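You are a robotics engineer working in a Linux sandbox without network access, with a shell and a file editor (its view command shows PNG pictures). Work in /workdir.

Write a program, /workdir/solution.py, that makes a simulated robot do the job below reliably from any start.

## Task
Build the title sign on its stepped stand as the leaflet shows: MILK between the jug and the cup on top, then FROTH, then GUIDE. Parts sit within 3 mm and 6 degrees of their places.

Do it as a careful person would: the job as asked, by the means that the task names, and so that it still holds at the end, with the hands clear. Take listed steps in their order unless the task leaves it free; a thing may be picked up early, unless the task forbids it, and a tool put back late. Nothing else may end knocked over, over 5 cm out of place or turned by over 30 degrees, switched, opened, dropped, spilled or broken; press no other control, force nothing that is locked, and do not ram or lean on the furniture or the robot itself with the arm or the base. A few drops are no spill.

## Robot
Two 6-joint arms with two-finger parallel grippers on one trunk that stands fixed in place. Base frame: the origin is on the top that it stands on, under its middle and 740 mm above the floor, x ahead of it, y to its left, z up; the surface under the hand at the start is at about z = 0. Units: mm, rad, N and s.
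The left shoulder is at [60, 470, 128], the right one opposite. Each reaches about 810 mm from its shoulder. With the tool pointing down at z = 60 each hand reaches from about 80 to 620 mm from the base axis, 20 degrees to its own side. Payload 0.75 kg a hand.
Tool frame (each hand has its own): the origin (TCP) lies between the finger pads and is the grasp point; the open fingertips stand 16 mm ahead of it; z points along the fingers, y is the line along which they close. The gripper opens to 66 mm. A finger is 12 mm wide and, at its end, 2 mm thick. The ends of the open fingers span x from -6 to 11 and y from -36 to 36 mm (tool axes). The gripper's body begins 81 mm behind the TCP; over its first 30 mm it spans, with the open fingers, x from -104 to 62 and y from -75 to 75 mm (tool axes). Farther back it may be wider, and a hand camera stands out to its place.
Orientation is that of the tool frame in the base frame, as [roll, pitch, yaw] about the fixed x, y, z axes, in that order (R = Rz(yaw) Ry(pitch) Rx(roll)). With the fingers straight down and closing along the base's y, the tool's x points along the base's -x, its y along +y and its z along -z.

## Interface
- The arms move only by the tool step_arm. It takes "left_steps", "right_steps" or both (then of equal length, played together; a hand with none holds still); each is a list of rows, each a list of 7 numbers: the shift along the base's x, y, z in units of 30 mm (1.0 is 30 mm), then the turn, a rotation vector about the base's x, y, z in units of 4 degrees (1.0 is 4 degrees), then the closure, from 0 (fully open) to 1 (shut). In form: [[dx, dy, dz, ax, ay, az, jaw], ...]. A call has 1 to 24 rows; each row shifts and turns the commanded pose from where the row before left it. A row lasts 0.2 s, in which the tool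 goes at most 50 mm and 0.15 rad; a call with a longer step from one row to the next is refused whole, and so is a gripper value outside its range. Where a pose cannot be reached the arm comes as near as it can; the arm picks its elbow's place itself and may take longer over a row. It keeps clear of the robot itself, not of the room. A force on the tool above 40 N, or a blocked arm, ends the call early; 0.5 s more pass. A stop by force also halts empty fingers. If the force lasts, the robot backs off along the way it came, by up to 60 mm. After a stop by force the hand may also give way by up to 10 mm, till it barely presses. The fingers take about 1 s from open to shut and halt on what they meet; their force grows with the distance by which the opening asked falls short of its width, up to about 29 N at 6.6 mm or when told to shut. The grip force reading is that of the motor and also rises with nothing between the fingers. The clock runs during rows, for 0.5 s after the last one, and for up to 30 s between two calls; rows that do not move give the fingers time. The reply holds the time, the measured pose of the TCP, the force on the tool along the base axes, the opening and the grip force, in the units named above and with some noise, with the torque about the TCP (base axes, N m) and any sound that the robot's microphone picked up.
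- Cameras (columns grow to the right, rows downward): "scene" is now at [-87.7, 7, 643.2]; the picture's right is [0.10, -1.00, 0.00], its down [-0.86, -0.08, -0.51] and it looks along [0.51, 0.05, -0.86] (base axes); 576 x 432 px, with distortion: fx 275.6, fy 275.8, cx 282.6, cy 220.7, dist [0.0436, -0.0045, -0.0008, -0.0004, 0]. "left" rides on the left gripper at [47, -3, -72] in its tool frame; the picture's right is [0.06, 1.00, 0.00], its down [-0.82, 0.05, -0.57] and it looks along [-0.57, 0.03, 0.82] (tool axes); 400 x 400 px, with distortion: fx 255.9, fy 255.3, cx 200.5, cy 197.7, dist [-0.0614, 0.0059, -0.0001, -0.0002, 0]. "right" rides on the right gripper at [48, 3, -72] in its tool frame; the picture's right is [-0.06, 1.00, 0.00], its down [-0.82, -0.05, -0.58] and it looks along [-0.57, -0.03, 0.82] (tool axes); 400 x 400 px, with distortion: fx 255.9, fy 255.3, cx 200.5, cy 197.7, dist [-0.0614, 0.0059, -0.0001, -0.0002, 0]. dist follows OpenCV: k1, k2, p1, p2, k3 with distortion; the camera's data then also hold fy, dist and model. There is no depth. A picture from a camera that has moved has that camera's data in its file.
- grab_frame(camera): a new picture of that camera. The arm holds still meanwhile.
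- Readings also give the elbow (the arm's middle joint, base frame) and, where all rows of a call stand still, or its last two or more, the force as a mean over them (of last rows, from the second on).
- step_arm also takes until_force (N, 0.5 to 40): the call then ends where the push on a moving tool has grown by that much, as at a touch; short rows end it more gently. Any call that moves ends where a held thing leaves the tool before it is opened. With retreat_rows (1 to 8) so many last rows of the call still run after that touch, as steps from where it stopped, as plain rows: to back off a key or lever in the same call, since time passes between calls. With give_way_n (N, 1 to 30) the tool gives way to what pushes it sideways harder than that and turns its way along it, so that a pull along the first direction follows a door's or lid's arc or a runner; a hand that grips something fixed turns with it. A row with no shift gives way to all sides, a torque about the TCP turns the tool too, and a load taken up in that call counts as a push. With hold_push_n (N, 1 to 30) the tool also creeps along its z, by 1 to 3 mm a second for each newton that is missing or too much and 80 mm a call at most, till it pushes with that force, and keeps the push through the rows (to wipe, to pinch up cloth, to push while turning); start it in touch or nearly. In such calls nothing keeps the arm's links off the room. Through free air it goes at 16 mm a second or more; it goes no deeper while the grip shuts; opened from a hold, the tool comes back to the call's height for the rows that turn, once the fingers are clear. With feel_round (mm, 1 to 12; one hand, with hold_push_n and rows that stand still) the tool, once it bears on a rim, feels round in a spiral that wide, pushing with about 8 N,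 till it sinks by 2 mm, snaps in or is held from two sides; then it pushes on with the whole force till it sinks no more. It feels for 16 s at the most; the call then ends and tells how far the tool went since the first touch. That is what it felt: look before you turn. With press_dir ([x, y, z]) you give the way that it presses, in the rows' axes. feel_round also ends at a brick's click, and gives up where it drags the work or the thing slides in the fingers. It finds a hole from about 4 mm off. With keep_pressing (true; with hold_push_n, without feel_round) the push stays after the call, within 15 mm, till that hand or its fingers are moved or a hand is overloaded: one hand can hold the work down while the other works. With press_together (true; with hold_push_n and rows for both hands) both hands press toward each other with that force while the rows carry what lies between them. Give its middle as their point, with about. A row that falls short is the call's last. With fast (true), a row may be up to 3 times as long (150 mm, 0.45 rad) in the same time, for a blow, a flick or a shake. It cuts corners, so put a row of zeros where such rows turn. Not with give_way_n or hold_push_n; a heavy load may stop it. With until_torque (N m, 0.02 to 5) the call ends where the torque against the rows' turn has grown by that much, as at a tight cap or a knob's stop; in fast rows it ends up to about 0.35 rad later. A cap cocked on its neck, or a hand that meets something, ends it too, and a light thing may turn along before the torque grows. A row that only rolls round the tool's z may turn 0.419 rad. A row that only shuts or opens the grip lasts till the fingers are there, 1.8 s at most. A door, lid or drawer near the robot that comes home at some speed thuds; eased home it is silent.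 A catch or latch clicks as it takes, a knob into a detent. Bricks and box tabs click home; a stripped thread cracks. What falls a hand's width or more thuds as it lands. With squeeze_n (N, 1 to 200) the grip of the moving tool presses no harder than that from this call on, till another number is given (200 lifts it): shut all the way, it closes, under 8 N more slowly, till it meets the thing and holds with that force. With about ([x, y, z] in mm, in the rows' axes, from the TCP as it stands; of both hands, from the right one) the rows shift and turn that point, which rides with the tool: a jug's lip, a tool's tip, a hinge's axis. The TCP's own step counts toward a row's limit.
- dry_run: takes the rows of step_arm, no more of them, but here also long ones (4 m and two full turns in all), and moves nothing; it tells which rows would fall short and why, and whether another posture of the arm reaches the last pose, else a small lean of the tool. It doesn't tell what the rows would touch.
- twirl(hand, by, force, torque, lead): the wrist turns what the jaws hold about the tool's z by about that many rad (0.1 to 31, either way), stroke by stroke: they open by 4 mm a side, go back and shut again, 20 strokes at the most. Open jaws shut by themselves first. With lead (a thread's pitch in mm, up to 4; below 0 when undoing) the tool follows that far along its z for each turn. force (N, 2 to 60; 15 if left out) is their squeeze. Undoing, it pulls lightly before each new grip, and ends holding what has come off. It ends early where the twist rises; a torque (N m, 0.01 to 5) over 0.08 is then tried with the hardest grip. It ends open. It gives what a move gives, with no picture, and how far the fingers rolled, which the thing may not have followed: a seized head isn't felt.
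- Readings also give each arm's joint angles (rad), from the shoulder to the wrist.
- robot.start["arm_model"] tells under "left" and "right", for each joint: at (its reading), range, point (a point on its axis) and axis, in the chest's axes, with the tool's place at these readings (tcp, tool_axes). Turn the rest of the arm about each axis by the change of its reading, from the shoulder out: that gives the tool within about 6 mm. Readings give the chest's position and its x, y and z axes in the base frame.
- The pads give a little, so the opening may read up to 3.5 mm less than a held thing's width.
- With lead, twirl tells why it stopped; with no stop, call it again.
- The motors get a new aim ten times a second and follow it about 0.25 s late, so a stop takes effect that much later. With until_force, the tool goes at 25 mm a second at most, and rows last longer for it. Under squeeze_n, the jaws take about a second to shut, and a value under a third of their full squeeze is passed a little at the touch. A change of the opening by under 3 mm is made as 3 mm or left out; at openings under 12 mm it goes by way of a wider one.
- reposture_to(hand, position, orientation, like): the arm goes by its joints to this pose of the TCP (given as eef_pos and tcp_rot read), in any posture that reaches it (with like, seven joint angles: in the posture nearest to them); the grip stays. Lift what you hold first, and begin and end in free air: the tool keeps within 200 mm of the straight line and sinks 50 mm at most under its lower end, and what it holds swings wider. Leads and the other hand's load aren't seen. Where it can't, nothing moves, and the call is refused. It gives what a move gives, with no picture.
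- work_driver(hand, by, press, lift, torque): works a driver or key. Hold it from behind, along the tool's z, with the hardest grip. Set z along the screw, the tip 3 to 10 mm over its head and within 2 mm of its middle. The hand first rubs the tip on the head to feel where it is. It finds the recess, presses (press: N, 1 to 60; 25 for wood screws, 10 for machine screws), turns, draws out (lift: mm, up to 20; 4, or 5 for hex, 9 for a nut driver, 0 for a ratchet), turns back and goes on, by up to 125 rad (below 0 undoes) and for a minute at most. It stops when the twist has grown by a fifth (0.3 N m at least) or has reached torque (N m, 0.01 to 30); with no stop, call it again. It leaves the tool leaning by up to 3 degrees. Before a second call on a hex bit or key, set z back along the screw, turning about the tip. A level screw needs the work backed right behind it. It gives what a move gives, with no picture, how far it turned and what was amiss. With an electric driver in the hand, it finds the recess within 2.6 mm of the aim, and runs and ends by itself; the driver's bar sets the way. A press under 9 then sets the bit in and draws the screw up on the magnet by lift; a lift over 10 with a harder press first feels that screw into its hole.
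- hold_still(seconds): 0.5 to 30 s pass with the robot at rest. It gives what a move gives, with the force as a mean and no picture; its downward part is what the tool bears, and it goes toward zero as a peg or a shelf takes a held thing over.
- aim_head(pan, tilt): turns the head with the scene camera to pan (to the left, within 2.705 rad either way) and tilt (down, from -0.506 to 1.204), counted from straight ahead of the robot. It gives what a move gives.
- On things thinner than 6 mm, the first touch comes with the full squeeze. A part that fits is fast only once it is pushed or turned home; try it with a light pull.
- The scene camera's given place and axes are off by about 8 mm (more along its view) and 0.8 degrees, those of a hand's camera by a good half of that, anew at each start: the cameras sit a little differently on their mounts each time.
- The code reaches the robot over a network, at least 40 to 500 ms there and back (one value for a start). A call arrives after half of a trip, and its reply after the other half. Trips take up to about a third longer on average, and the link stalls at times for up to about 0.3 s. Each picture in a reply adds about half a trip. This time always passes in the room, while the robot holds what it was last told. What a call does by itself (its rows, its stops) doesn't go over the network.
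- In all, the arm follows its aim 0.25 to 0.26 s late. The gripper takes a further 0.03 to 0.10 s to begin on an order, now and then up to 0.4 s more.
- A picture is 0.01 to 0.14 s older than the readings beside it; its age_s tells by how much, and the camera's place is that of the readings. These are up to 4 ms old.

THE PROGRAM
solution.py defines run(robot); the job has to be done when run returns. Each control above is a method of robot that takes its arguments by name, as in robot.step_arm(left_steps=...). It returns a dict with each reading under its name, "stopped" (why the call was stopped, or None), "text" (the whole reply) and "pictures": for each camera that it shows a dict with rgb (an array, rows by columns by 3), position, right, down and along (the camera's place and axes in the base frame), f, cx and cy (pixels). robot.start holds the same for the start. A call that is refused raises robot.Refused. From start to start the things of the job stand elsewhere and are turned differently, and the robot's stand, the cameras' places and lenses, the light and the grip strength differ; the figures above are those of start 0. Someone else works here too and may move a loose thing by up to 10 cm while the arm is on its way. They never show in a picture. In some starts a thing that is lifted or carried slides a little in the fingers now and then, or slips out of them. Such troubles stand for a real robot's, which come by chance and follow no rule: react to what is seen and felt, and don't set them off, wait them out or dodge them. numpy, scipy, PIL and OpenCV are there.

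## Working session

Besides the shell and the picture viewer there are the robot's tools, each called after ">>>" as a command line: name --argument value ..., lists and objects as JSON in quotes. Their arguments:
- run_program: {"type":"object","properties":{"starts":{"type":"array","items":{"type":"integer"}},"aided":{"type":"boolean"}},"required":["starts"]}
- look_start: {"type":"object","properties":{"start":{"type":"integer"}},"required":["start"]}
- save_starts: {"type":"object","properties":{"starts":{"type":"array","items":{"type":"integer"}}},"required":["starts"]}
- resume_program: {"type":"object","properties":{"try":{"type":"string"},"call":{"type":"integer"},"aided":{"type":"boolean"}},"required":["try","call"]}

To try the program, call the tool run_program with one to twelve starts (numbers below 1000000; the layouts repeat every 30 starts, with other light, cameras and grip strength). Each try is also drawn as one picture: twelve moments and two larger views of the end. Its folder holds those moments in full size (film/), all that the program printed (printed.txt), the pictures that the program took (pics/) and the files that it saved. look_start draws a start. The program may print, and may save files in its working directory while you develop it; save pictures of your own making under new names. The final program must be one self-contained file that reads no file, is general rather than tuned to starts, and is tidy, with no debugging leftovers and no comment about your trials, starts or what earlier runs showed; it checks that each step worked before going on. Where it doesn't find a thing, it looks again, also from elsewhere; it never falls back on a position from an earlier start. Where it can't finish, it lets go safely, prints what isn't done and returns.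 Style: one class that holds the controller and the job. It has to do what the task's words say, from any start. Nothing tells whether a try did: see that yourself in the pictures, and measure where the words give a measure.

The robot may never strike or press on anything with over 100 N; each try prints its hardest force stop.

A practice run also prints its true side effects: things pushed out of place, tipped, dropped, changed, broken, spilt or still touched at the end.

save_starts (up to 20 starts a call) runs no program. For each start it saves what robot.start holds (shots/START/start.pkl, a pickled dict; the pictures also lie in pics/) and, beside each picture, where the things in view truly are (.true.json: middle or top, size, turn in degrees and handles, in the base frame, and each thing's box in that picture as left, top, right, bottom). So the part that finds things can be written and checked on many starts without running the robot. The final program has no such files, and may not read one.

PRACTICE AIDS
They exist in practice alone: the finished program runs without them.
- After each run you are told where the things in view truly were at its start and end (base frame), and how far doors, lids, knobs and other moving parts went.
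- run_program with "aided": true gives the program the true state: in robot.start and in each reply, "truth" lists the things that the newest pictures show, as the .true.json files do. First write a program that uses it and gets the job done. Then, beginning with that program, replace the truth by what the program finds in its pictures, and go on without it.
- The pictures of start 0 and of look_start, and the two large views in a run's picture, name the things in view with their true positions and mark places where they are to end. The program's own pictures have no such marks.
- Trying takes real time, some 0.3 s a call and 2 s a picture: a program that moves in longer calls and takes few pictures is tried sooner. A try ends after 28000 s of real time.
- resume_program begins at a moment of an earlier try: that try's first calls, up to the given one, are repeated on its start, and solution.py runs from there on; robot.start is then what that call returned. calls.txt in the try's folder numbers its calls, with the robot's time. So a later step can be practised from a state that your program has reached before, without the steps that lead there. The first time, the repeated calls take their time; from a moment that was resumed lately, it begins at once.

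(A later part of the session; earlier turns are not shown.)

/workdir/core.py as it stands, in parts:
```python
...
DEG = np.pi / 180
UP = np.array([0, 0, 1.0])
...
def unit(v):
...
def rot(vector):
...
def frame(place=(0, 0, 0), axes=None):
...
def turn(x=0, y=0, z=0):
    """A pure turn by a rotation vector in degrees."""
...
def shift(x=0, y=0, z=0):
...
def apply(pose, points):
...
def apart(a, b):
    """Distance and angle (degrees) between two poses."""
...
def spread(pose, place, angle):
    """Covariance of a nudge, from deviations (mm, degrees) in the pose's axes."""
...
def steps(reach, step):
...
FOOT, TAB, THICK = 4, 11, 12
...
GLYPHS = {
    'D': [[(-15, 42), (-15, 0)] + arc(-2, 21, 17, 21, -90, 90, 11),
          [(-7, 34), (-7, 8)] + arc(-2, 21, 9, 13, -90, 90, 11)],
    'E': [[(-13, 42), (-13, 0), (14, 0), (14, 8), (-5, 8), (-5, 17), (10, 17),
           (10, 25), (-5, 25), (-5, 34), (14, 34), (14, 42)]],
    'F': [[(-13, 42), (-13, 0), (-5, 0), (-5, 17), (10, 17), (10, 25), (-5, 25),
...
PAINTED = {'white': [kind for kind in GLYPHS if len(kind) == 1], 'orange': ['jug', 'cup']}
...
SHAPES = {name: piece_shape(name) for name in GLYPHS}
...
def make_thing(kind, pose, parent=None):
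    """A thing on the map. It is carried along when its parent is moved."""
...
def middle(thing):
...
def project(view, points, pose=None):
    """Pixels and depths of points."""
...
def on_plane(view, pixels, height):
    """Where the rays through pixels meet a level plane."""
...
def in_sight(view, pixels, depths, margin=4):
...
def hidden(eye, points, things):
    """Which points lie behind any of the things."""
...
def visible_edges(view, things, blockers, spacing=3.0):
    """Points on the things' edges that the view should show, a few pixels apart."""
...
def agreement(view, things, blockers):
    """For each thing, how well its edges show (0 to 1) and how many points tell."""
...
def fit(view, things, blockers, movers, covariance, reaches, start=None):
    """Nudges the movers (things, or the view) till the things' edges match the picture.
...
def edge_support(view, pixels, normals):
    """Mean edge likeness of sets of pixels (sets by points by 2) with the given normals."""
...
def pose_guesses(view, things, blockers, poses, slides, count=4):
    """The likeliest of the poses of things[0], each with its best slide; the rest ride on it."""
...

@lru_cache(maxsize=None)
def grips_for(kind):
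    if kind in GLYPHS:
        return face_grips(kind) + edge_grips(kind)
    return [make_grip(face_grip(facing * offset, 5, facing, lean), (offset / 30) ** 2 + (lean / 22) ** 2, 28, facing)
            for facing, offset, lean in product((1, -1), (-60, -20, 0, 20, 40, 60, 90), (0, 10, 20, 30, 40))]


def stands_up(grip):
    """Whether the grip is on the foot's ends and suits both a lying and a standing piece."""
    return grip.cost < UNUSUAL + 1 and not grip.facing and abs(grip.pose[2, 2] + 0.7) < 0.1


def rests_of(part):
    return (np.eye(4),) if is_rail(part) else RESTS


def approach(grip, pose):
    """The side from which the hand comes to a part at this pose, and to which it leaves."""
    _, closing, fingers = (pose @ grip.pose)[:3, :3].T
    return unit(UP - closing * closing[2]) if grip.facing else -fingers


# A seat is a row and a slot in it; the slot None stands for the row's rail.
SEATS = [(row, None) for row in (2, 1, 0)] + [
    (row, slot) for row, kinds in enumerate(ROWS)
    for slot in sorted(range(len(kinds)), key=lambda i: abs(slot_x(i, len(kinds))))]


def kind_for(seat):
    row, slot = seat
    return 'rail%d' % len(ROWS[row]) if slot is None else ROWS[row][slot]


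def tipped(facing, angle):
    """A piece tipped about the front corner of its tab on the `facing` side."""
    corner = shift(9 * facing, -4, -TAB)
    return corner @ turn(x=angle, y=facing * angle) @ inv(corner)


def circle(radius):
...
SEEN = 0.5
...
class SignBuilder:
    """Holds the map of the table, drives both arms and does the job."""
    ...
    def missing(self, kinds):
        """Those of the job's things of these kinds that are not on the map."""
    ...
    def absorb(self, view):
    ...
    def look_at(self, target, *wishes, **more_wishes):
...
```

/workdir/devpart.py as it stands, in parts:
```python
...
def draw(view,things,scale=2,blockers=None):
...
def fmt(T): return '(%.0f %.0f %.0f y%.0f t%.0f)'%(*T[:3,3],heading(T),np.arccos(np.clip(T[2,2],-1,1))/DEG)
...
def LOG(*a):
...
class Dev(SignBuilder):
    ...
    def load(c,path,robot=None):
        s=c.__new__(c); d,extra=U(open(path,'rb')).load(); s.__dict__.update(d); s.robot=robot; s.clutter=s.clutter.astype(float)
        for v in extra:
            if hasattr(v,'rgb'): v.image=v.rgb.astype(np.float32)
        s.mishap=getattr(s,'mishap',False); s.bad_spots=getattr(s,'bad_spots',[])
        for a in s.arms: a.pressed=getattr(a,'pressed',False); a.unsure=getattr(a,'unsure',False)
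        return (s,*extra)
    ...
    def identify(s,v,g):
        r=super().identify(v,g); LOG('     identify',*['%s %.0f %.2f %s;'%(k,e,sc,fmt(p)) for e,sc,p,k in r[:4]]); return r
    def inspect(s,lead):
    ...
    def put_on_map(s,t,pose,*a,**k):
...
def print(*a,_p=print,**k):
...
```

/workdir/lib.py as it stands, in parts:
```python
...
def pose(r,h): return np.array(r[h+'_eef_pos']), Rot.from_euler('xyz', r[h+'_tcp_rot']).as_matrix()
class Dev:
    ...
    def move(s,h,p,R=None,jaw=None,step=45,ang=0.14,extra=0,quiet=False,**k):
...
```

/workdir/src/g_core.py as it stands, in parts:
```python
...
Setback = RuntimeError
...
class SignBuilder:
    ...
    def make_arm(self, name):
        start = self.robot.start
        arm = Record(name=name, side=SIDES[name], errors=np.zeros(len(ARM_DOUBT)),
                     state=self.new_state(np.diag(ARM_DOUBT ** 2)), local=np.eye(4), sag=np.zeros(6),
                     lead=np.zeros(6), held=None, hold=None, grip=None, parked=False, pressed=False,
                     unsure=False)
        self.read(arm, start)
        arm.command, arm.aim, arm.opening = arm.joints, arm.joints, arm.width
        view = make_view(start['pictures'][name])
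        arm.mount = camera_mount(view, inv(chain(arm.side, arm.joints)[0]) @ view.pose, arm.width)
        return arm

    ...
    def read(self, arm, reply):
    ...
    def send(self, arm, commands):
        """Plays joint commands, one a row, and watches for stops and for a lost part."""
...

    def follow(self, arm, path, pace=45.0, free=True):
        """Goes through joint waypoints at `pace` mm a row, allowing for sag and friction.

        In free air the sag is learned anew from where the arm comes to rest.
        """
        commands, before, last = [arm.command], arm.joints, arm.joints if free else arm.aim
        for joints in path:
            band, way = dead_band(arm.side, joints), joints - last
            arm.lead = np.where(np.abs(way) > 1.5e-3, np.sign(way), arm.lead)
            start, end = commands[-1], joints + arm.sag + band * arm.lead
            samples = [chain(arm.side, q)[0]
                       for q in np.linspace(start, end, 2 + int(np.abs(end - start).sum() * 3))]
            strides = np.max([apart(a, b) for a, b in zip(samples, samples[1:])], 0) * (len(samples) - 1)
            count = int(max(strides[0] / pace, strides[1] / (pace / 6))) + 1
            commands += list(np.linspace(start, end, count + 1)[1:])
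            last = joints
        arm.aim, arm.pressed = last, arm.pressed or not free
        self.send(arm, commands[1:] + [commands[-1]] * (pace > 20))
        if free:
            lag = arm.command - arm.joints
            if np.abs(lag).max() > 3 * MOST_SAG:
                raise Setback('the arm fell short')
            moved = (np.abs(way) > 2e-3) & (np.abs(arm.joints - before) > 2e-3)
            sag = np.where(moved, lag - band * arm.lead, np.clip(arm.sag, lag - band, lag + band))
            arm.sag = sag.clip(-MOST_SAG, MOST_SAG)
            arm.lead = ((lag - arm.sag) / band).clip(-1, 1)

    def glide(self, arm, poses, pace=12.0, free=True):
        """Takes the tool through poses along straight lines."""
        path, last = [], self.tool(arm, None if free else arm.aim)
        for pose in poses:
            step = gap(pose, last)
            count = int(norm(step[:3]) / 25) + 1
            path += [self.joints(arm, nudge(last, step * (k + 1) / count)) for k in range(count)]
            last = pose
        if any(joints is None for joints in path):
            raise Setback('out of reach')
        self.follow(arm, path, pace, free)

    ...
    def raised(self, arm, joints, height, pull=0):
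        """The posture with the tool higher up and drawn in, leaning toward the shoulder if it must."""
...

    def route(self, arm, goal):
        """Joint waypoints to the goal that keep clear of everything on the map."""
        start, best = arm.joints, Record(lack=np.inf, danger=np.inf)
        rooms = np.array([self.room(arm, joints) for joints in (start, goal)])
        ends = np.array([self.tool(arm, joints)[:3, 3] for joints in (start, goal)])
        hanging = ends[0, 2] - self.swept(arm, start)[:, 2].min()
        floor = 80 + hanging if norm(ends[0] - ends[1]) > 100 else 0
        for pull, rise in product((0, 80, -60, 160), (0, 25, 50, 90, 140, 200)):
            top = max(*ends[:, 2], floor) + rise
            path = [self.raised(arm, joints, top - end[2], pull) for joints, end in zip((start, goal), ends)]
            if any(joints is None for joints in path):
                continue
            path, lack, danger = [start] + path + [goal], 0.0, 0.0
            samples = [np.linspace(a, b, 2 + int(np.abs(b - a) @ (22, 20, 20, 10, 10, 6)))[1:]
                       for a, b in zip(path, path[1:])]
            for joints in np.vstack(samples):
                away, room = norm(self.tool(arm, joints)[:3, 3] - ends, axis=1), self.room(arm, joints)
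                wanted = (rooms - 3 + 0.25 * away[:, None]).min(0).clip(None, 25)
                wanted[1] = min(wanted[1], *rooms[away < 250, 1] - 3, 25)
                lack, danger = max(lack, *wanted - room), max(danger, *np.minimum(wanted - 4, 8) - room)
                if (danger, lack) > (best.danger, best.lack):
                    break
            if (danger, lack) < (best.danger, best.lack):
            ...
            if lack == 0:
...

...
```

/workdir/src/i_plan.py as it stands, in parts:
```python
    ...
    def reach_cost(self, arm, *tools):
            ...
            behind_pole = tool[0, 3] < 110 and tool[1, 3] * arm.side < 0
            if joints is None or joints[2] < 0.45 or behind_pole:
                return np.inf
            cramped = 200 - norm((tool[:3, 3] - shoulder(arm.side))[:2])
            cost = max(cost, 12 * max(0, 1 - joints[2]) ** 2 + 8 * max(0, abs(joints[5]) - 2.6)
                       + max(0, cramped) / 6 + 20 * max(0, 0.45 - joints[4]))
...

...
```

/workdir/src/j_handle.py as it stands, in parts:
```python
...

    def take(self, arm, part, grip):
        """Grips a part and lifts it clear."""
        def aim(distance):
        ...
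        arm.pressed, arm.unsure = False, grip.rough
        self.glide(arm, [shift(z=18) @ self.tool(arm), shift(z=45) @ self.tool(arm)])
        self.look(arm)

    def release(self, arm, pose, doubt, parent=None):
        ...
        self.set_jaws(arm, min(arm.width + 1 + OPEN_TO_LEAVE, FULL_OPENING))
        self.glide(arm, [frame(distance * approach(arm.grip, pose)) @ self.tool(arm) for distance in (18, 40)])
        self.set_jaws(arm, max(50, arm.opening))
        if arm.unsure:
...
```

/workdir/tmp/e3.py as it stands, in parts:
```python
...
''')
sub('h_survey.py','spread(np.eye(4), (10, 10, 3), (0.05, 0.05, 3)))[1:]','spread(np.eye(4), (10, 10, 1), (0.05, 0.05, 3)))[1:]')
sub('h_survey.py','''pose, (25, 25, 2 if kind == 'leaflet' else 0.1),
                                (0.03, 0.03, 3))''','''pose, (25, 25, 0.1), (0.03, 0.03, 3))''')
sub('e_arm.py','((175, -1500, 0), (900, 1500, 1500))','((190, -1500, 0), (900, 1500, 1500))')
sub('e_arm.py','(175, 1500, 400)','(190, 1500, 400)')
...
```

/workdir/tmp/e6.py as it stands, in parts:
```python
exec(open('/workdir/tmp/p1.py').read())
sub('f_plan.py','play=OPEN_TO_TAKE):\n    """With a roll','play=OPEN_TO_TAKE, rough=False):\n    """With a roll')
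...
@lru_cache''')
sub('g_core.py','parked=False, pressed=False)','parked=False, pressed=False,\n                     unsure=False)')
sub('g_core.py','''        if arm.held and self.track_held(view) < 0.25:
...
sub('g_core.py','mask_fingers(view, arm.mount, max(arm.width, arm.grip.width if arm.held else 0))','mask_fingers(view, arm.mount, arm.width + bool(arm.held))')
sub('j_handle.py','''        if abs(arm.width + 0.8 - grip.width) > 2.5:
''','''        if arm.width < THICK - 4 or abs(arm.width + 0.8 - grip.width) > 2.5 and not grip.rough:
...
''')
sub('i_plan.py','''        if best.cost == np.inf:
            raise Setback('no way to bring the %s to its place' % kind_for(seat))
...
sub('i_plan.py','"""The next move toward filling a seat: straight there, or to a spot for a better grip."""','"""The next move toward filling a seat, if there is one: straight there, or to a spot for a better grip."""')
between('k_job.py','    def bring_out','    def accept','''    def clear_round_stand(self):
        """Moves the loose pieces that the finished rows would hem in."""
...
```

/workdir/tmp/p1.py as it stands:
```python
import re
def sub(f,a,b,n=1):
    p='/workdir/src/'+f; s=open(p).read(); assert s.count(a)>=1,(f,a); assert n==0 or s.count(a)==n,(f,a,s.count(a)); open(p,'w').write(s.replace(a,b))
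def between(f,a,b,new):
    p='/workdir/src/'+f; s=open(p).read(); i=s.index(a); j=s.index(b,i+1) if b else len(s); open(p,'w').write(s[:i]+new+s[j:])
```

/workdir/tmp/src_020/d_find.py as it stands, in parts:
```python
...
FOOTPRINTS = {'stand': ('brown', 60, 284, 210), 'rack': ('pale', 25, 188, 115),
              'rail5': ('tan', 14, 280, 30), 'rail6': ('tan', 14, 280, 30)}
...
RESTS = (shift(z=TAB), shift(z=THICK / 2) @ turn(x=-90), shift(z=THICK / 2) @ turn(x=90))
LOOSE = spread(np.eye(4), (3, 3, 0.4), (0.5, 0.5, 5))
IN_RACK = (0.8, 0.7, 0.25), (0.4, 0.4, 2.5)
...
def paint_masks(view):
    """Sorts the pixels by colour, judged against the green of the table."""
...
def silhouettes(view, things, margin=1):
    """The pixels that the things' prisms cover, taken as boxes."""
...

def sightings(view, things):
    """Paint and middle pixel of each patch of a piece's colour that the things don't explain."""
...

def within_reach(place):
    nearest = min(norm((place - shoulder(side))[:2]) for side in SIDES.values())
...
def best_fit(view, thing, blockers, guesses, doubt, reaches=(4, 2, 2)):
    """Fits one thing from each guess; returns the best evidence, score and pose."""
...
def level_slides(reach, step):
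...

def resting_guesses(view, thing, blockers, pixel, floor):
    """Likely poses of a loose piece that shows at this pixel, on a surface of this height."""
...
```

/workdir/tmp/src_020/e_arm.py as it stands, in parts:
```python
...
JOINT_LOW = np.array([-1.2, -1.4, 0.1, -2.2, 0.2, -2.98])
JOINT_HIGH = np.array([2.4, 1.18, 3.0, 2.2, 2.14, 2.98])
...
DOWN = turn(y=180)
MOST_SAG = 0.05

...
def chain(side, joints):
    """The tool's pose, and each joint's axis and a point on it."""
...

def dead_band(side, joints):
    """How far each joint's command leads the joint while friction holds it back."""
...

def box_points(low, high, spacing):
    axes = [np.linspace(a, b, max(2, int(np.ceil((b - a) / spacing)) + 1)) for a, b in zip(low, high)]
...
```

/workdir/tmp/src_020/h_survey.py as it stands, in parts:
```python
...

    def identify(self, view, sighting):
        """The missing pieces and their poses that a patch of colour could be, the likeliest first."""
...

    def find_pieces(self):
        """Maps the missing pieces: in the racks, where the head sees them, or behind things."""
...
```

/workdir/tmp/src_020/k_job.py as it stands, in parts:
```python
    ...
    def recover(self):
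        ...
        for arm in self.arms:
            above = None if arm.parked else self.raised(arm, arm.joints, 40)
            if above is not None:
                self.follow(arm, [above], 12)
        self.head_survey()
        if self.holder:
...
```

```bash
cd /workdir; grep -B6 -A3 "fell short" runs/01[68]_*/log.txt runs/020_*/log.txt | cut -c1-170 | head -30; python3 - <<'E'
exec(open('/workdir/tmp/p1.py').read())
between('e_arm.py','def dead_band','def box_points','''def joint_lag(side, joints):
    """How far each joint's command must lead it against the arm's weight, and against friction."""
    tool, ways, pivots = chain(side, joints)
    load = (np.cross(UP, apply(tool, (0, 0, -110)) - pivots) * ways).sum(1) / 1e5
    return (load * (0, -4, -2.9, -9.3, -4.8, 0),
            np.abs(load) * (0, 2.5, 2.2, 0, 0, 0) + np.array([1.5, 2, 0.1, 2.5, 3.3, 2.4]) / 1e3)


''')
sub('e_arm.py','MOST_SAG = 0.05','MOST_TRIM = 0.05')
sub('g_core.py',"local=np.eye(4), sag=np.zeros(6),","local=np.eye(4), trim=np.zeros(6),")
sub('g_core.py',"""        arm.command, arm.aim, arm.opening = arm.joints, arm.joints, arm.width
""","""        arm.command = arm.joints + 0.8 * joint_lag(arm.side, arm.joints)[0]
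        arm.aim, arm.opening = arm.joints, arm.width
""")
between('g_core.py','    def follow','    def glide','''    def follow(self, arm, path, pace=45.0, free=True):
        """Goes through joint waypoints at `pace` mm a row, allowing for sag and friction.

        In free air, what the arm still misses by is learned as a trim for the next short move.
        """
        commands, before, last = [arm.command], arm.joints, arm.joints if free else arm.aim
        if np.abs(path[-1] - before).sum() > 0.8:
            arm.trim = np.zeros(6)
        for joints in path:
            (sag, band), way = joint_lag(arm.side, joints), joints - last
            lead = np.where(np.abs(way) > 1.5e-3, np.sign(way), arm.lead)
            if pace < 20 and (lead != arm.lead).any():
                commands.append(commands[-1] + band * (lead - arm.lead))
            start, end = commands[-1], joints + sag + arm.trim + band * lead
            samples = [chain(arm.side, q)[0]
                       for q in np.linspace(start, end, 2 + int(np.abs(end - start).sum() * 3))]
            strides = np.max([apart(a, b) for a, b in zip(samples, samples[1:])], 0) * (len(samples) - 1)
            count = int(max(strides[0] / pace, strides[1] / (pace / 6))) + 1
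            commands += list(np.linspace(start, end, count + 1)[1:])
            last, arm.lead = joints, lead
        arm.aim, arm.pressed = last, arm.pressed or not free
        self.send(arm, commands[1:] + [commands[-1]] * (pace > 20))
        if free:
            lag = arm.command - arm.joints - sag
            if np.abs(lag).max() > 3 * MOST_TRIM:
                raise Setback('the arm fell short')
            moved = (np.abs(way) > 2e-3) & (np.abs(arm.joints - before) > 2e-3)
            trim = np.where(moved, lag - band * arm.lead, np.clip(arm.trim, lag - band, lag + band))
            arm.trim = trim.clip(-MOST_TRIM, MOST_TRIM)
            arm.lead = ((lag - arm.trim) / band).clip(-1, 1)

''')
sub('i_plan.py',"""            if joints is None or joints[2] < 0.45 or behind_pole:
                return np.inf
""","""            if joints is None or behind_pole or joints[2] < 0.45 \\
                    or min(*joints - JOINT_LOW, *JOINT_HIGH - joints) < 0.05:
                return np.inf
""")
sub('i_plan.py',"12 * max(0, 1 - joints[2]) ** 2","25 * max(0, 1 - joints[2]) ** 2")
sub('j_handle.py',"""        self.glide(arm, [frame(distance * approach(arm.grip, pose)) @ self.tool(arm) for distance in (18, 40)])
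""","""        self.draw_back(arm, approach(arm.grip, pose))
""")
sub('j_handle.py',"""        self.glide(arm, [shift(z=18) @ self.tool(arm), shift(z=45) @ self.tool(arm)])
""","""        self.draw_back(arm, UP)
""")
sub('j_handle.py',"""    def take(self, arm, part, grip):
""","""    def draw_back(self, arm, way):
        \"\"\"Moves the hand out along a straight line, or else up with a lean.\"\"\"
        for distances in ((18, 45), (18, 30), (15,)):
            poses = [frame(distance * way) @ self.tool(arm) for distance in distances]
            if self.joints(arm, poses[-1]) is not None:
                self.glide(arm, poses)
                return self.rise(arm, 45 - distances[-1])
        self.rise(arm, 45)

    def take(self, arm, part, grip):
""")
sub('g_core.py',"""    def route(self, arm, goal):
""","""    def rise(self, arm, height):
        above = self.raised(arm, arm.joints, height) if height else None
        if above is not None:
            self.follow(arm, [above], 12)

    def route(self, arm, goal):
""")
sub('k_job.py',"""            above = None if arm.parked else self.raised(arm, arm.joints, 40)
            if above is not None:
                self.follow(arm, [above], 12)
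""","""            self.rise(arm, 0 if arm.parked else 40)
""")
E
sed -i "s/for a in s.arms: a.pressed=/for a in s.arms: a.trim=getattr(a,'trim',np.zeros(6)); a.pressed=/" devpart.py; grep -n "sag\b\|MOST_SAG\|dead_band" src/*.py devpart.py
```

```text
runs/018_start24/log.txt-  view 326 h head_survey c1187 t2018 sc 0.74 [-0.1 -0.1 -0.2 -0.   0.   0. ] low:
runs/018_start24/log.txt-  view 327 h head_survey c1189 t2021 sc 0.76 [ 0.1 -0.2  0.2  0.   0.   0. ] low:
runs/018_start24/log.txt-  view 328 l find_pieces c1191 t2027 sc 0.77 [ 0.1  0.1  0.1 -0.   0.1 -0. ] low:
runs/018_start24/log.txt-  view 329 l find_pieces c1193 t2030 sc 0.76 [-0.2 -0.1  0.3 -0.  -0.   0.1] low:
runs/018_start24/log.txt-  view 330 l find_pieces c1195 t2032 sc 0.77 [-0.1  0.  -0.3  0.   0.1 -0. ] low:
runs/018_start24/log.txt-PRINT While searching: no place to look from
runs/018_start24/log.txt:PRINT While searching: the arm fell short
runs/018_start24/log.txt-PRINT While searching: no place to look from
runs/018_start24/log.txt-PRINT While searching: no place to look from
runs/018_start24/log.txt-  view 333 l find_pieces c1204 t2059 sc 0.62 [-0.1 -0.1 -0.1  0.1 -0.1  0. ] low:
--
runs/018_start24/log.txt-  view 342 h head_survey c1227 t2109 sc 0.76 [ 0.1 -0.1  0.2  0.   0.   0. ] low:
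runs/018_start24/log.txt-  view 343 l find_pieces c1229 t2114 sc 0.80 [ 0.   0.1 -0.  -0.   0.1  0. ] low:
runs/018_start24/log.txt-  view 344 l find_pieces c1231 t2117 sc 0.77 [-0.1 -0.1 -0.   0.   0.1  0. ] low:
runs/018_start24/log.txt-  view 345 l find_pieces c1233 t2120 sc 0.74 [ 0.1 -0.1  0.  -0.   0.  -0. ] low: stand 0.43/80
runs/018_start24/log.txt-  view 346 l find_pieces c1235 t2123 sc 0.76 [-0.2 -0.1 -0.1  0.1 -0.  -0. ] low:
runs/018_start24/log.txt-PRINT While searching: no place to look from
runs/018_start24/log.txt:PRINT While searching: the arm fell short
runs/018_start24/log.txt-PRINT While searching: no place to look from
runs/018_start24/log.txt-PRINT While searching: no place to look from
runs/018_start24/log.txt-  view 349 l find_pieces c1244 t2150 sc 0.80 [-0.1 -0.1 -0.1  0.1 -0.1  0. ] low:
src/g_core.py:319:        """Goes through joint waypoints at `pace` mm a row, allowing for sag and friction.
src/g_core.py:327:            (sag, band), way = joint_lag(arm.side, joints), joints - last
src/g_core.py:331:            start, end = commands[-1], joints + sag + arm.trim + band * lead
src/g_core.py:341:            lag = arm.command - arm.joints - sag
```

```bash
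cd /workdir; python3 - <<'E'
exec(open('/workdir/tmp/p1.py').read())
between('j_handle.py','    def draw_back','    def take(','''    def draw_back(self, arm, way):
        """Moves the hand out: straight as far as the arm reaches, then up with a lean."""
        poses = [frame(distance * way) @ self.tool(arm) for distance in (15, 30, 45)]
        poses = [pose for pose in poses if self.joints(arm, pose) is not None]
        if poses:
            self.glide(arm, poses)
        self.rise(arm, 45 - 15 * len(poses))

''')
between('d_find.py','def sightings','def within_reach','''def landing(start, end, things):
    """The place 25 mm short of where the line from start to end first meets a thing."""
    line = np.linspace(start, end, 150)[1:]
    return line[np.r_[hidden(start, line, things)[:-1], True].argmax()] - 25 * unit(end - start)


def sightings(view, things):
    """Each patch of a piece's colour that the things don't explain, the likeliest first."""
    masks, found, light = paint_masks(view), [], view.image.mean(2)
    for rack in [silhouettes(view, [thing], 2) for thing in things if thing.kind == 'rack']:
        if rack.any():
            masks['white'] &= ~rack | (light > 1.2 * np.percentile(light[rack], 60))
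    plain = masks['green'] | silhouettes(view, [thing for thing in things if thing.kind in FOOTPRINTS])
    for paint, unlike in (('orange', ('stand', 'rack')), ('white', FOOTPRINTS)):
        mask = masks[paint] & ~silhouettes(view, [thing for thing in things if thing.kind not in unlike], 2)
        joined = cv2.morphologyEx(mask.astype(np.uint8), cv2.MORPH_CLOSE, np.ones((3, 3)))
        count, labels, stats, middles = cv2.connectedComponentsWithStats(joined)
        for i in np.flatnonzero(stats[1:, 4] > 3) + 1:
            place = landing(view.pose[:3, 3], on_plane(view, middles[i], 0)[0], things)
            scale = norm(place - view.pose[:3, 3]) / view.focal[0]
            area, extent = stats[i, 4] * scale ** 2, stats[i, 2:4].max() * scale
            if area < (60 if paint == 'orange' else 120) or extent > 95 or not within_reach(place):
                continue
            patch = (labels == i).astype(np.uint8)
            ring = cv2.dilate(patch, np.ones((11, 11))) > cv2.dilate(patch, np.ones((5, 5)))
            merit = plain[ring].mean() + min(area / 500, 1) + (paint == 'orange')
            found.append(Record(paint=paint, place=place, pixel=middles[i], merit=merit))
    return sorted(found, key=lambda sighting: -sighting.merit)


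''')
between('d_find.py','def resting_guesses',None,'''@lru_cache(maxsize=None)
def all_rests(kind):
    """The usual rests of a piece, and those on the sides and the top of its outline."""
    points, rests = SHAPES[kind].points, list(RESTS)
    hull = cv2.approxPolyDP(cv2.convexHull(points[:, ::2].astype(np.float32)), 0.1, True)[:, 0]
    for ends in zip(hull, np.roll(hull, -1, 0)):
        way = unit(ends[1] - ends[0])
        first, last = (np.array(ends) - points[:, ::2].mean(0)) @ way
        if first < 2 and last > -2 and last - first > 6 and max(ends[0][1], ends[1][1]) > 1 - TAB:
            tilt = turn(y=np.arctan2(way[1], way[0]) / DEG)
            rests.append(shift(z=-apply(tilt, points)[:, 2].min()) @ tilt)
    return rests


def resting_guesses(view, thing, blockers, pixel):
    """Likely poses of a piece that rests on the table and shows at this pixel."""
    guesses = []
    for rest in all_rests(thing.kind):
        centre = apply(rest, PIECE_CENTRE)
        place = on_plane(view, pixel, centre[2])[0]
        poses = [frame(place) @ turn(z=yaw) @ frame(-centre) @ rest for yaw in range(0, 360, 10)]
        thing.pose = poses[0]
        guesses += pose_guesses(view, [thing], blockers, poses, level_slides(22, 2), 3)
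    return guesses


def tumbled_guesses(view, thing, others, place):
    """Likely poses of a piece that lies anyhow, near this place."""
    pieces = silhouettes(view, [other for other in others if other.kind in GLYPHS])
    spare = Record(**{**vars(view), 'mask': view.mask | pieces, 'edge_maps': None})
    sight, found = unit(place - view.pose[:3, 3]), []
    across = unit(np.cross(view.pose[:3, 1], sight))
    axes = frame(place, np.c_[across, np.cross(sight, across), sight])
    slides = level_slides(18, 1.8) @ axes[:3, :3].T
    pixel_slides = project(view, place + slides)[0] - project(view, place)[0]
    for tilt in range(8, 180, 15):
        for yaw in np.arange(0, 360, 15 / np.sin(tilt * DEG)):
            thing.pose = axes @ turn(x=tilt) @ turn(z=yaw) @ frame(-PIECE_CENTRE)
            edges, options = visible_edges(view, [thing], [thing], 4), []
            for roll in range(0, 360, 10) if len(edges.owner) > 10 else ():
                spin = axes @ turn(z=roll) @ inv(axes)
                support = edge_support(spare, project(view, apply(spin, edges.points))[0] + pixel_slides[:, None],
                                       edges.normals @ rot((0, 0, -roll * DEG))[:2, :2])
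                options.append(((support.max() - 0.12) * len(edges.owner) ** 0.5,
                                frame(slides[support.argmax()]) @ spin @ thing.pose))
            found += sorted(options, key=lambda item: -item[0])[:2]
    return [pose for _, pose in sorted(found, key=lambda item: -item[0])[:40]]


def free_doubt(view, pose):
    """What one picture leaves open about a piece that may lie anyhow."""
    sight = unit(pose[:3, 3] - view.pose[:3, 3])
    return spread(pose, 3, 8) + np.pad(np.outer(sight, sight) * 15 ** 2, (0, 3))


def cross_fit(views, thing, blockers, free):
    """Fits a piece that was found in the first view to all views; returns evidence and scores."""
    blockers, doubt = blockers + [thing], free_doubt(views[0], thing.pose) if free else LOOSE
    if free:
        slides = np.outer(steps(40, 1.5), unit(middle(thing) - views[0].pose[:3, 3]))
        thing.pose = (pose_guesses(views[-1], [thing], [], [thing.pose], slides) or [thing.pose])[0]
    for view in views[::-1] * 2:
        doubt = inv(inv(4 * fit(view, [thing], blockers, [thing], doubt, (4, 2, 2))[1]) + inv(doubt))
    scores, counts = np.array([agreement(view, [thing], blockers) for view in views])[..., 0].T
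    return (scores - 0.35) @ counts, scores * counts / (counts + 5)

''')
sub('d_find.py',"LOOSE = spread(","PIECE_CENTRE = np.array([0, 0, FOOT + 19.0])\nLOOSE = spread(")
E
./build.sh; cat > t49.py <<'E'
"""offline test of dropped piece finding"""
from harness import *
import re,sys,multiprocessing as mp
cases=[]
for d in sorted(glob.glob('runs/020_start10*')):
    for l in open(d+'/log.txt'):
        m=re.match(r'DROPPED (\S+) (\[.*?\]) (\[.*?\]) (.*)',l)
        if m: cases.append((d,m[1],eval(m[2]),eval(m[3]),eval(m[4])[0]))
def load(d,i):
    s,v=Dev.load(f'{d}/v{i:03d}.pkl',types.SimpleNamespace(calls=0,time=0)); SignBuilder.absorb(s,v); return s,v
def one(c):
    d,kind,hint,idx,(tc,yaw,tilt)=c; tc=np.array(tc); paint='orange' if kind=='jug' else 'white'; out=[]; ims=[]
    for i in [idx[0]-3,idx[0]-2,idx[0]-1]+idx:
        s,v=load(d,i); px=project(v,tc)[0]
        S=sightings(v,s.things); near=[g for g in S if g.paint==paint and norm(g.pixel-px)<(40 if v.arm else 14)]
        vis=in_sight(v,*project(v,tc[None]))[0]
        out.append(('%2.0f/%.1f'%(norm(near[0].place-tc),near[0].merit) if near else ' none ' if vis else '   -  ')+'(%d)'%len(S))
    return '%s %-3s %-22s %s'%(d[-4:],kind,tc,' '.join(out))
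if __name__=='__main__':
    for k in GLYPHS: print(k,[ (round(np.arctan2(r[0,2],r[2,2])/DEG),round(apply(r,PIECE_CENTRE)[2])) for r in all_rests(k)[3:]],end='; ')
    print()
    with mp.Pool(8) as p:
        for r in p.imap(one,cases): print(r)
E
nproc; python3 t49.py
```

```text
2
D [(95, 15), (-180, 23), (-93, 16)]; E [(94, 16), (-180, 23), (-95, 15), (-54, 27)]; F [(94, 16), (-180, 23), (-95, 15)]; G [(92, 16), (-92, 16)]; H [(93, 16), (-180, 23), (-93, 16)]; I [(54, 27), (101, 13), (-180, 23), (-101, 13), (-54, 27)]; K [(54, 27), (91, 17), (-180, 23), (-93, 16)]; L [(54, 27), (119, 7), (-95, 15), (-54, 27)]; M [(-180, 23), (-90, 17), (90, 17)]; O [(92, 16), (-92, 16)]; R [(95, 15), (-180, 23), (-93, 16)]; T [(93, 16), (-180, 23), (-93, 16)]; U [(54, 27), (93, 16), (-180, 23), (-93, 16), (-54, 27)]; jug [(-90, 17), (-54, 27), (90, 17), (164, 21), (174, 21)]; cup [(54, 27), (91, 17), (151, 12), (-180, 11), (-90, 17), (-54, 27)]; Traceback (most recent call last):
  File "/workdir/t49.py", line 21, in <module>
    print()
    ~~~~~^^
  File "<string>", line 113, in print
IndexError: tuple index out of range
```

```bash
cd /workdir; sed -i "s/^    print()$/    print('')/; s/mp.Pool(8)/mp.Pool(2)/" t49.py; time python3 t49.py | tail -34
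```

```text
D [(95, 15), (-180, 23), (-93, 16)]; E [(94, 16), (-180, 23), (-95, 15), (-54, 27)]; F [(94, 16), (-180, 23), (-95, 15)]; G [(92, 16), (-92, 16)]; H [(93, 16), (-180, 23), (-93, 16)]; I [(54, 27), (101, 13), (-180, 23), (-101, 13), (-54, 27)]; K [(54, 27), (91, 17), (-180, 23), (-93, 16)]; L [(54, 27), (119, 7), (-95, 15), (-54, 27)]; M [(-180, 23), (-90, 17), (90, 17)]; O [(92, 16), (-92, 16)]; R [(95, 15), (-180, 23), (-93, 16)]; T [(93, 16), (-180, 23), (-93, 16)]; U [(54, 27), (93, 16), (-180, 23), (-93, 16), (-54, 27)]; jug [(-90, 17), (-54, 27), (90, 17), (164, 21), (174, 21)]; cup [(54, 27), (91, 17), (151, 12), (-180, 11), (-90, 17), (-54, 27)]; 
1001 O   [239. -15.   6.]       18/2.0(2) 19/2.0(2) 19/1.9(3)    -  (1)    -  (1) 20/1.7(1)
1001 F   [285. 196.   6.]       26/1.8(3) 26/1.8(2) 24/1.9(6) 19/1.7(1)    -  (1) 21/1.1(2)
1001 jug [ 234. -120.    6.]    16/2.7(5) 16/2.6(4) 16/2.7(7) 14/2.5(4) 14/2.6(3) 18/2.6(3)
1001 R   [230.  48.   6.]       17/2.0(5) 16/1.9(5) 17/1.8(9)    -  (3)    -  (0) 20/2.0(3)
1001 G   [296.  50.  53.]       28/2.0(6) 28/2.0(6) 28/2.0(10) 12/2.0(3) 23/2.0(5)  5/2.0(2)
1001 H   [398. 414.   6.]       13/1.8(8)    -  (6) 13/1.8(10) 26/2.0(3) 19/1.8(1) 19/1.8(1)
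1021 O   [ 421. -130.   92.]    24/2.0(4) 24/2.0(5) 24/2.0(3)  5/2.0(2)  5/2.0(2)  6/2.0(2)
1021 F   [347.  78.   6.]       19/2.0(6)  none (5) 21/2.0(3) 22/1.8(3) 24/1.8(1) 20/1.8(3)
1021 jug [477.   3. 140.]        none (6)  none (5)  none (3) 50/1.7(2)  none (0)  none (0)
1021 D   [ 368. -166.   46.]    31/2.0(8) 25/2.0(8) 31/2.0(5)  9/2.0(3)  7/2.0(4)  8/2.0(2)
1021 R   [ 502. -321.    6.]    12/2.0(8) 13/1.9(8) 14/2.0(6) 23/1.6(4) 21/1.7(2) 18/1.7(3)
1021 G   [399. 195.  36.]       31/2.0(7)  none (7) 31/2.0(7) 20/2.0(3) 33/1.8(2) 30/1.9(4)
1021 H   [334. 292.  38.]       13/1.9(13) 23/2.0(8) 17/2.0(7)  5/2.0(2)  8/2.0(3)  9/2.0(5)
1034 O   [214. 103.  23.]       12/1.8(2) 12/1.8(2) 12/1.8(3)    -  (1)    -  (1)  none (0)
1034 F   [ 23. 174.  16.]       10/2.0(3) 11/1.9(4)  9/2.0(4)    -  (4)    -  (3)    -  (1)
1034 jug [ 506. -285.    6.]    13/2.9(4) 13/2.9(4) 14/2.8(6) 16/2.4(1) 15/2.5(1) 15/2.6(2)
1034 D   [399. 390.   6.]       19/1.7(5) 18/1.5(5) 18/1.8(7) 17/1.7(1) 15/1.8(2) 16/1.7(2)
1034 R   [167.  83.   6.]       18/1.9(5) 18/1.8(7) 17/1.9(7)    -  (2)    -  (2) 20/1.7(5)
1034 G   [210.  69.  27.]        none (4)  none (4)  none (4)  none (3) 10/1.8(2)  none (1)
1034 H   [358. 479.  16.]        1/2.0(5)    -  (4)  2/2.0(8) 10/2.0(3) 12/1.7(6)  6/1.9(3)
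1035 F   [473. 210.  38.]       45/2.0(2) 47/2.0(3) 46/1.9(6) 35/2.0(1) 33/2.0(3) 12/2.0(2)
1035 jug [163. -52.   6.]       20/2.7(5) 19/2.5(5) 20/2.7(6)    -  (1)    -  (0) 33/2.0(4)
1035 D   [372. 261.  16.]        9/2.0(5)  8/1.9(8)  9/2.0(8)    -  (1)  7/1.7(3)  6/1.8(3)
1035 R   [314. -37.  45.]       10/2.0(6) 11/2.0(8)  9/2.0(8) 11/2.0(2) 10/2.0(1) 34/2.0(4)
1035 G   [456. 186.  48.]       69/2.0(7)  none (7) 67/2.0(8) 30/1.8(2) 20/1.7(4) 15/2.0(5)
1035 H   [452.   2.  17.]        none (6)  none (7)  none (9)  none (1)  none (3)  none (4)
1037 O   [357.   8.  82.]       14/2.0(6) 14/2.0(4) 13/2.0(6) 12/2.0(3) 14/2.0(3) 22/2.0(1)
1037 F   [242.  -2.   6.]       19/2.0(6) 20/2.0(6) 19/2.0(6) 14/1.8(3)    -  (3)    -  (2)
1037 jug [385. 137.   6.]       19/2.9(6) 20/2.9(5) 18/2.9(6) 17/2.4(3) 19/2.6(2) 22/2.6(2)
1037 D   [309. 210.   6.]       19/1.9(8) 18/1.9(7) 19/1.9(6) 19/1.7(4) 18/1.8(3) 15/1.5(2)
1037 R   [ 345. -214.    6.]    15/2.0(8) 15/2.0(8) 15/1.9(9) 23/1.5(1) 22/2.0(2) 19/1.7(1)
1037 G   [384. 133.  18.]       21/1.7(6) 20/1.7(7) 18/1.7(9)  9/1.4(4)  9/1.4(2) 16/0.4(3)
1037 H   [292. 370.   6.]       15/1.8(9) 15/1.8(9) 16/1.9(10) 22/1.7(7) 19/1.5(6) 17/1.6(3)
real	1m24.351s
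user	2m46.767s
sys	0m0.305s
```

```bash
cd /workdir; python3 - <<'E'
exec(open('/workdir/tmp/p1.py').read())
sub('d_find.py',"""    for paint, unlike in (('orange', ('stand', 'rack')), ('white', FOOTPRINTS)):
        mask = masks[paint] & ~silhouettes(view, [thing for thing in things if thing.kind not in unlike], 2)
        joined = cv2.morphologyEx(mask.astype(np.uint8), cv2.MORPH_CLOSE, np.ones((3, 3)))
""","""    explained = silhouettes(view, [thing for thing in things if thing.kind not in FOOTPRINTS], 2)
    for paint in PAINTED:
        joined = cv2.morphologyEx((masks[paint] & ~explained).astype(np.uint8), cv2.MORPH_CLOSE, np.ones((3, 3)))
""")
between('h_survey.py','    def identify','    def find_pieces','''    def identify(self, view, lead):
        """What the patch of colour near a lead could be: missing pieces and poses, the likeliest first."""
        near = [s for s in sightings(view, self.things) if s.paint == lead.paint and norm(s.place - lead.place) < 90]
        sighting, found = max(near, key=lambda s: s.merit - norm(s.place - lead.place) / 60, default=None), []
        for free in (False, True) if sighting else ():
            if free and (not self.mishap or found and found[0].score > 0.65):
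                break
            for kind in set(self.missing(PAINTED[lead.paint])):
                piece = make_thing(kind, np.eye(4))
                for guess in (tumbled_guesses(view, piece, self.things, sighting.place) if free
                              else resting_guesses(view, piece, self.things, sighting.pixel)):
                    evidence, score, pose = best_fit(view, piece, self.things, [guess],
                                                     free_doubt(view, guess) if free else LOOSE)
                    if all(max(apart(pose, other.pose)) > 5 or other.kind != kind for other in found):
                        found.append(Record(evidence=evidence, score=score, pose=pose, kind=kind, free=free, view=view))
            found.sort(key=lambda match: -match.evidence)
        return found[:8]

    def map_piece(self, matches, views):
        """Maps the piece that suits all views best, if it suits each of them."""
        best = Record(evidence=15, piece=None)
        for match in matches:
            piece = make_thing(match.kind, match.pose)
            evidence, scores = cross_fit(sorted(views, key=lambda view: view is not match.view), piece,
                                         self.things, match.free)
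            evidence *= 0.85 if match.free else 1
            if evidence > best.evidence and scores.min() > SEEN - 0.12 and scores.max() > SEEN + 0.03:
                best = Record(evidence=evidence, piece=piece, doubt=((2, 2, 2), (3, 3, 3)) if match.free else (3, 4))
        if best.piece:
            self.put_on_map(best.piece, best.piece.pose, *best.doubt)
            self.absorb(views[-1])
        return best.piece

    def inspect(self, lead):
        """Looks at a lead from high up and, if it may be a piece, from near by; returns the views."""
        views = [self.look_at(lead.place, 250, slope=65, lowest=165)]
        matches = self.identify(views[0], lead)
        for aside in (45, -45):
            if not matches or matches[0].score < 0.4:
                break
            best = max(matches, key=lambda match: match.evidence)
            lead = Record(paint=lead.paint, place=apply(best.pose, PIECE_CENTRE))
            distance, lowest = (170, 85) if best.score > 0.55 else (230, 140)
            azimuth = np.arctan2(*(lead.place - views[0].pose[:3, 3])[1::-1]) / DEG + aside
            views.append(self.look_at(lead.place, distance, azimuth, 55, lowest=lowest))
            matches += self.identify(views[-1], lead)
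            if self.map_piece(matches, [views[0], views[-1]]):
                break
        return views

''')
sub('devpart.py'.join(['../','']),"LOG('     identify',*['%s %.0f %.2f %s;'%(k,e,sc,fmt(p)) for e,sc,p,k in r[:4]])","LOG('     identify',*['%s %.0f %.2f %s%s;'%(m.kind,m.evidence,m.score,fmt(m.pose),'F'*m.free) for m in r[:3]])")
E
./build.sh; cat > t50.py <<'E'
from t49 import *
def two(c):
    d,kind,hint,idx,(tc,yaw,tilt)=c; tc=np.array(tc); paint='orange' if kind=='jug' else 'white'; V=[]; t0=time.process_time()
    for i in idx:
        s,v=load(d,i)
        if in_sight(v,*project(v,tc[None]),20)[0]: V.append(v)
    if len(V)<2: return
    V=[V[0],V[-1]]; s.missing=lambda kinds:[kind]; lead=Record(paint=paint,place=tc+(10,-10,15)); M=[SignBuilder.identify(s,v,lead) for v in V]
    s.absorb=lambda v:None
    p=s.map_piece(M[0]+M[1],V)
    cv2.imwrite('tmp/drop_%s_%s.png'%(d[-4:],kind),np.hstack([crop(v,s,p,tc) for v in V]))
    return '%s %-3s %-20s %s | %s  %.0fs'%(d[-4:],kind,tc,' '.join('%3.0f %.2f%s'%(m[0].evidence,m[0].score,'F' if m[0].free else ' ') if m else '   none  ' for m in M),'%.1f %s'%(norm(middle(p)-tc),[round(float(s.score(v,p)),2) for v in V]) if p else 'NOT FOUND',time.process_time()-t0)
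def crop(v,s,p,tc):
    im=draw(v,[p] if p else [],3,s.things); u,w=(1200-project(v,tc)[0]*3).astype(int); im=np.pad(im,((150,150),(150,150),(0,0))); return im[w:w+300,u:u+300]
if __name__=='__main__':
    with mp.Pool(2) as p:
        for r in p.imap(two,[c for c in cases if len(sys.argv)<2 or c[0][-4:]+c[1] in sys.argv]):
            if r: print(r)
E
time python3 t50.py
```

```text
1001 jug [ 234. -120.    6.]   73 0.80   72 0.75  | 2.1 [0.79, 0.75]  7s
1001 G   [296.  50.  53.]      30 0.56F  56 0.71F | 2.9 [0.72, 0.68]  22s
1001 H   [398. 414.   6.]     104 0.84   88 0.82  | 2.7 [0.85, 0.83]  3s
1021 O   [ 421. -130.   92.]   63 0.74F  44 0.60F | 6.9 [0.74, 0.71]  21s
1021 F   [347.  78.   6.]      59 0.86   69 0.79  | 6.1 [0.88, 0.79]  4s
1021 jug [477.   3. 140.]      40 0.57F  93 0.78F | 7.2 [0.79, 0.77]  26s
1021 D   [ 368. -166.   46.]   49 0.67F  76 0.80F | 6.0 [0.68, 0.81]  24s
1021 R   [ 502. -321.    6.]   70 0.72   57 0.74  | 7.4 [0.71, 0.73]  3s
1021 G   [399. 195.  36.]      12 0.52F  16 0.55F | 6.1 [0.79, 0.68]  19s
1021 H   [334. 292.  38.]      73 0.81F  71 0.80F | 6.0 [0.8, 0.79]  24s
1034 jug [ 506. -285.    6.]   53 0.72   56 0.71  | 3.5 [0.71, 0.7]  4s
1034 D   [399. 390.   6.]      31 0.56F  46 0.65  | 3.3 [0.54, 0.66]  19s
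1034 G   [210.  69.  27.]      43 0.56F    none   | 37.5 [0.56, 0.46]  13s
1034 H   [358. 479.  16.]      27 0.61   35 0.67  | 3.0 [0.59, 0.63]  9s
1035 F   [473. 210.  38.]      21 0.68F  33 0.84F | 4.2 [0.43, 0.53]  20s
1035 D   [372. 261.  16.]      68 0.80F  47 0.72F | 2.4 [0.77, 0.72]  17s
1035 R   [314. -37.  45.]      76 0.69F  22 0.61F | 1.6 [0.68, 0.78]  23s
1035 G   [456. 186.  48.]       5 0.42F  44 0.63F | 2.9 [0.6, 0.64]  20s
1035 H   [452.   2.  17.]        none      none   | NOT FOUND  1s
1037 O   [357.   8.  82.]      87 0.73F  65 0.74F | 2.9 [0.69, 0.73]  21s
1037 jug [385. 137.   6.]      48 0.80   23 0.76  | 3.5 [0.78, 0.8]  6s
1037 D   [309. 210.   6.]      62 0.67   55 0.72  | 3.2 [0.68, 0.72]  4s
1037 G   [384. 133.  18.]      50 0.71F  78 0.70F | 3.7 [0.65, 0.69]  21s
real	2m59.814s
user	5m46.047s
sys	0m0.446s
```

```bash
cd /workdir && ls && cat build.sh && wc -l src/*.py
```

```text
__pycache__
ba.py
build.sh
core.py
dd.py
dev.py
devpart.py
ds.py
ev_held.py
exp_insert.py
glyphs.py
harness.py
hj.py
hv.py
kin.py
lib.py
log.txt
main_drop.py
main_full.py
main_hand.py
main_survey.py
mk_held.py
pics
runs
sheet.py
shots
solution.py
src
st.py
start0
t1.py
t10.py
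t11.py
t12.py
t13.py
t14.py
t15.py
t16.py
t17.py
t18.py
t19.py
t2.py
t20.py
t21.py
t22.py
t23.py
t24.py
t25.py
t26.py
t27.py
t28.py
t29.py
t3.py
t30.py
t31.py
t32.py
t33.py
t34.py
t35.py
t36.py
t37.py
t38.py
t39.py
t4.py
t40.py
t41.py
t42.py
t43.py
t44.py
t45.py
t46.py
t47.py
t48.py
t49.py
t5.py
t50.py
t6.py
t7.py
t8.py
t9.py
tmp
trk.py
vis.py
#!/bin/bash
# core.py = the real program; solution.py = core + dev hooks + main ($1)
cd /workdir && cat src/[a-z]_*.py > core.py
if [ -n "$1" ]; then cat core.py devpart.py $1 > solution.py; fi
    96 src/a_geometry.py
   197 src/b_shapes.py
   317 src/c_vision.py
   209 src/d_find.py
   142 src/e_arm.py
   128 src/f_plan.py
   458 src/g_core.py
   201 src/h_survey.py
   145 src/i_plan.py
   211 src/j_handle.py
   119 src/k_job.py
  2223 total
```

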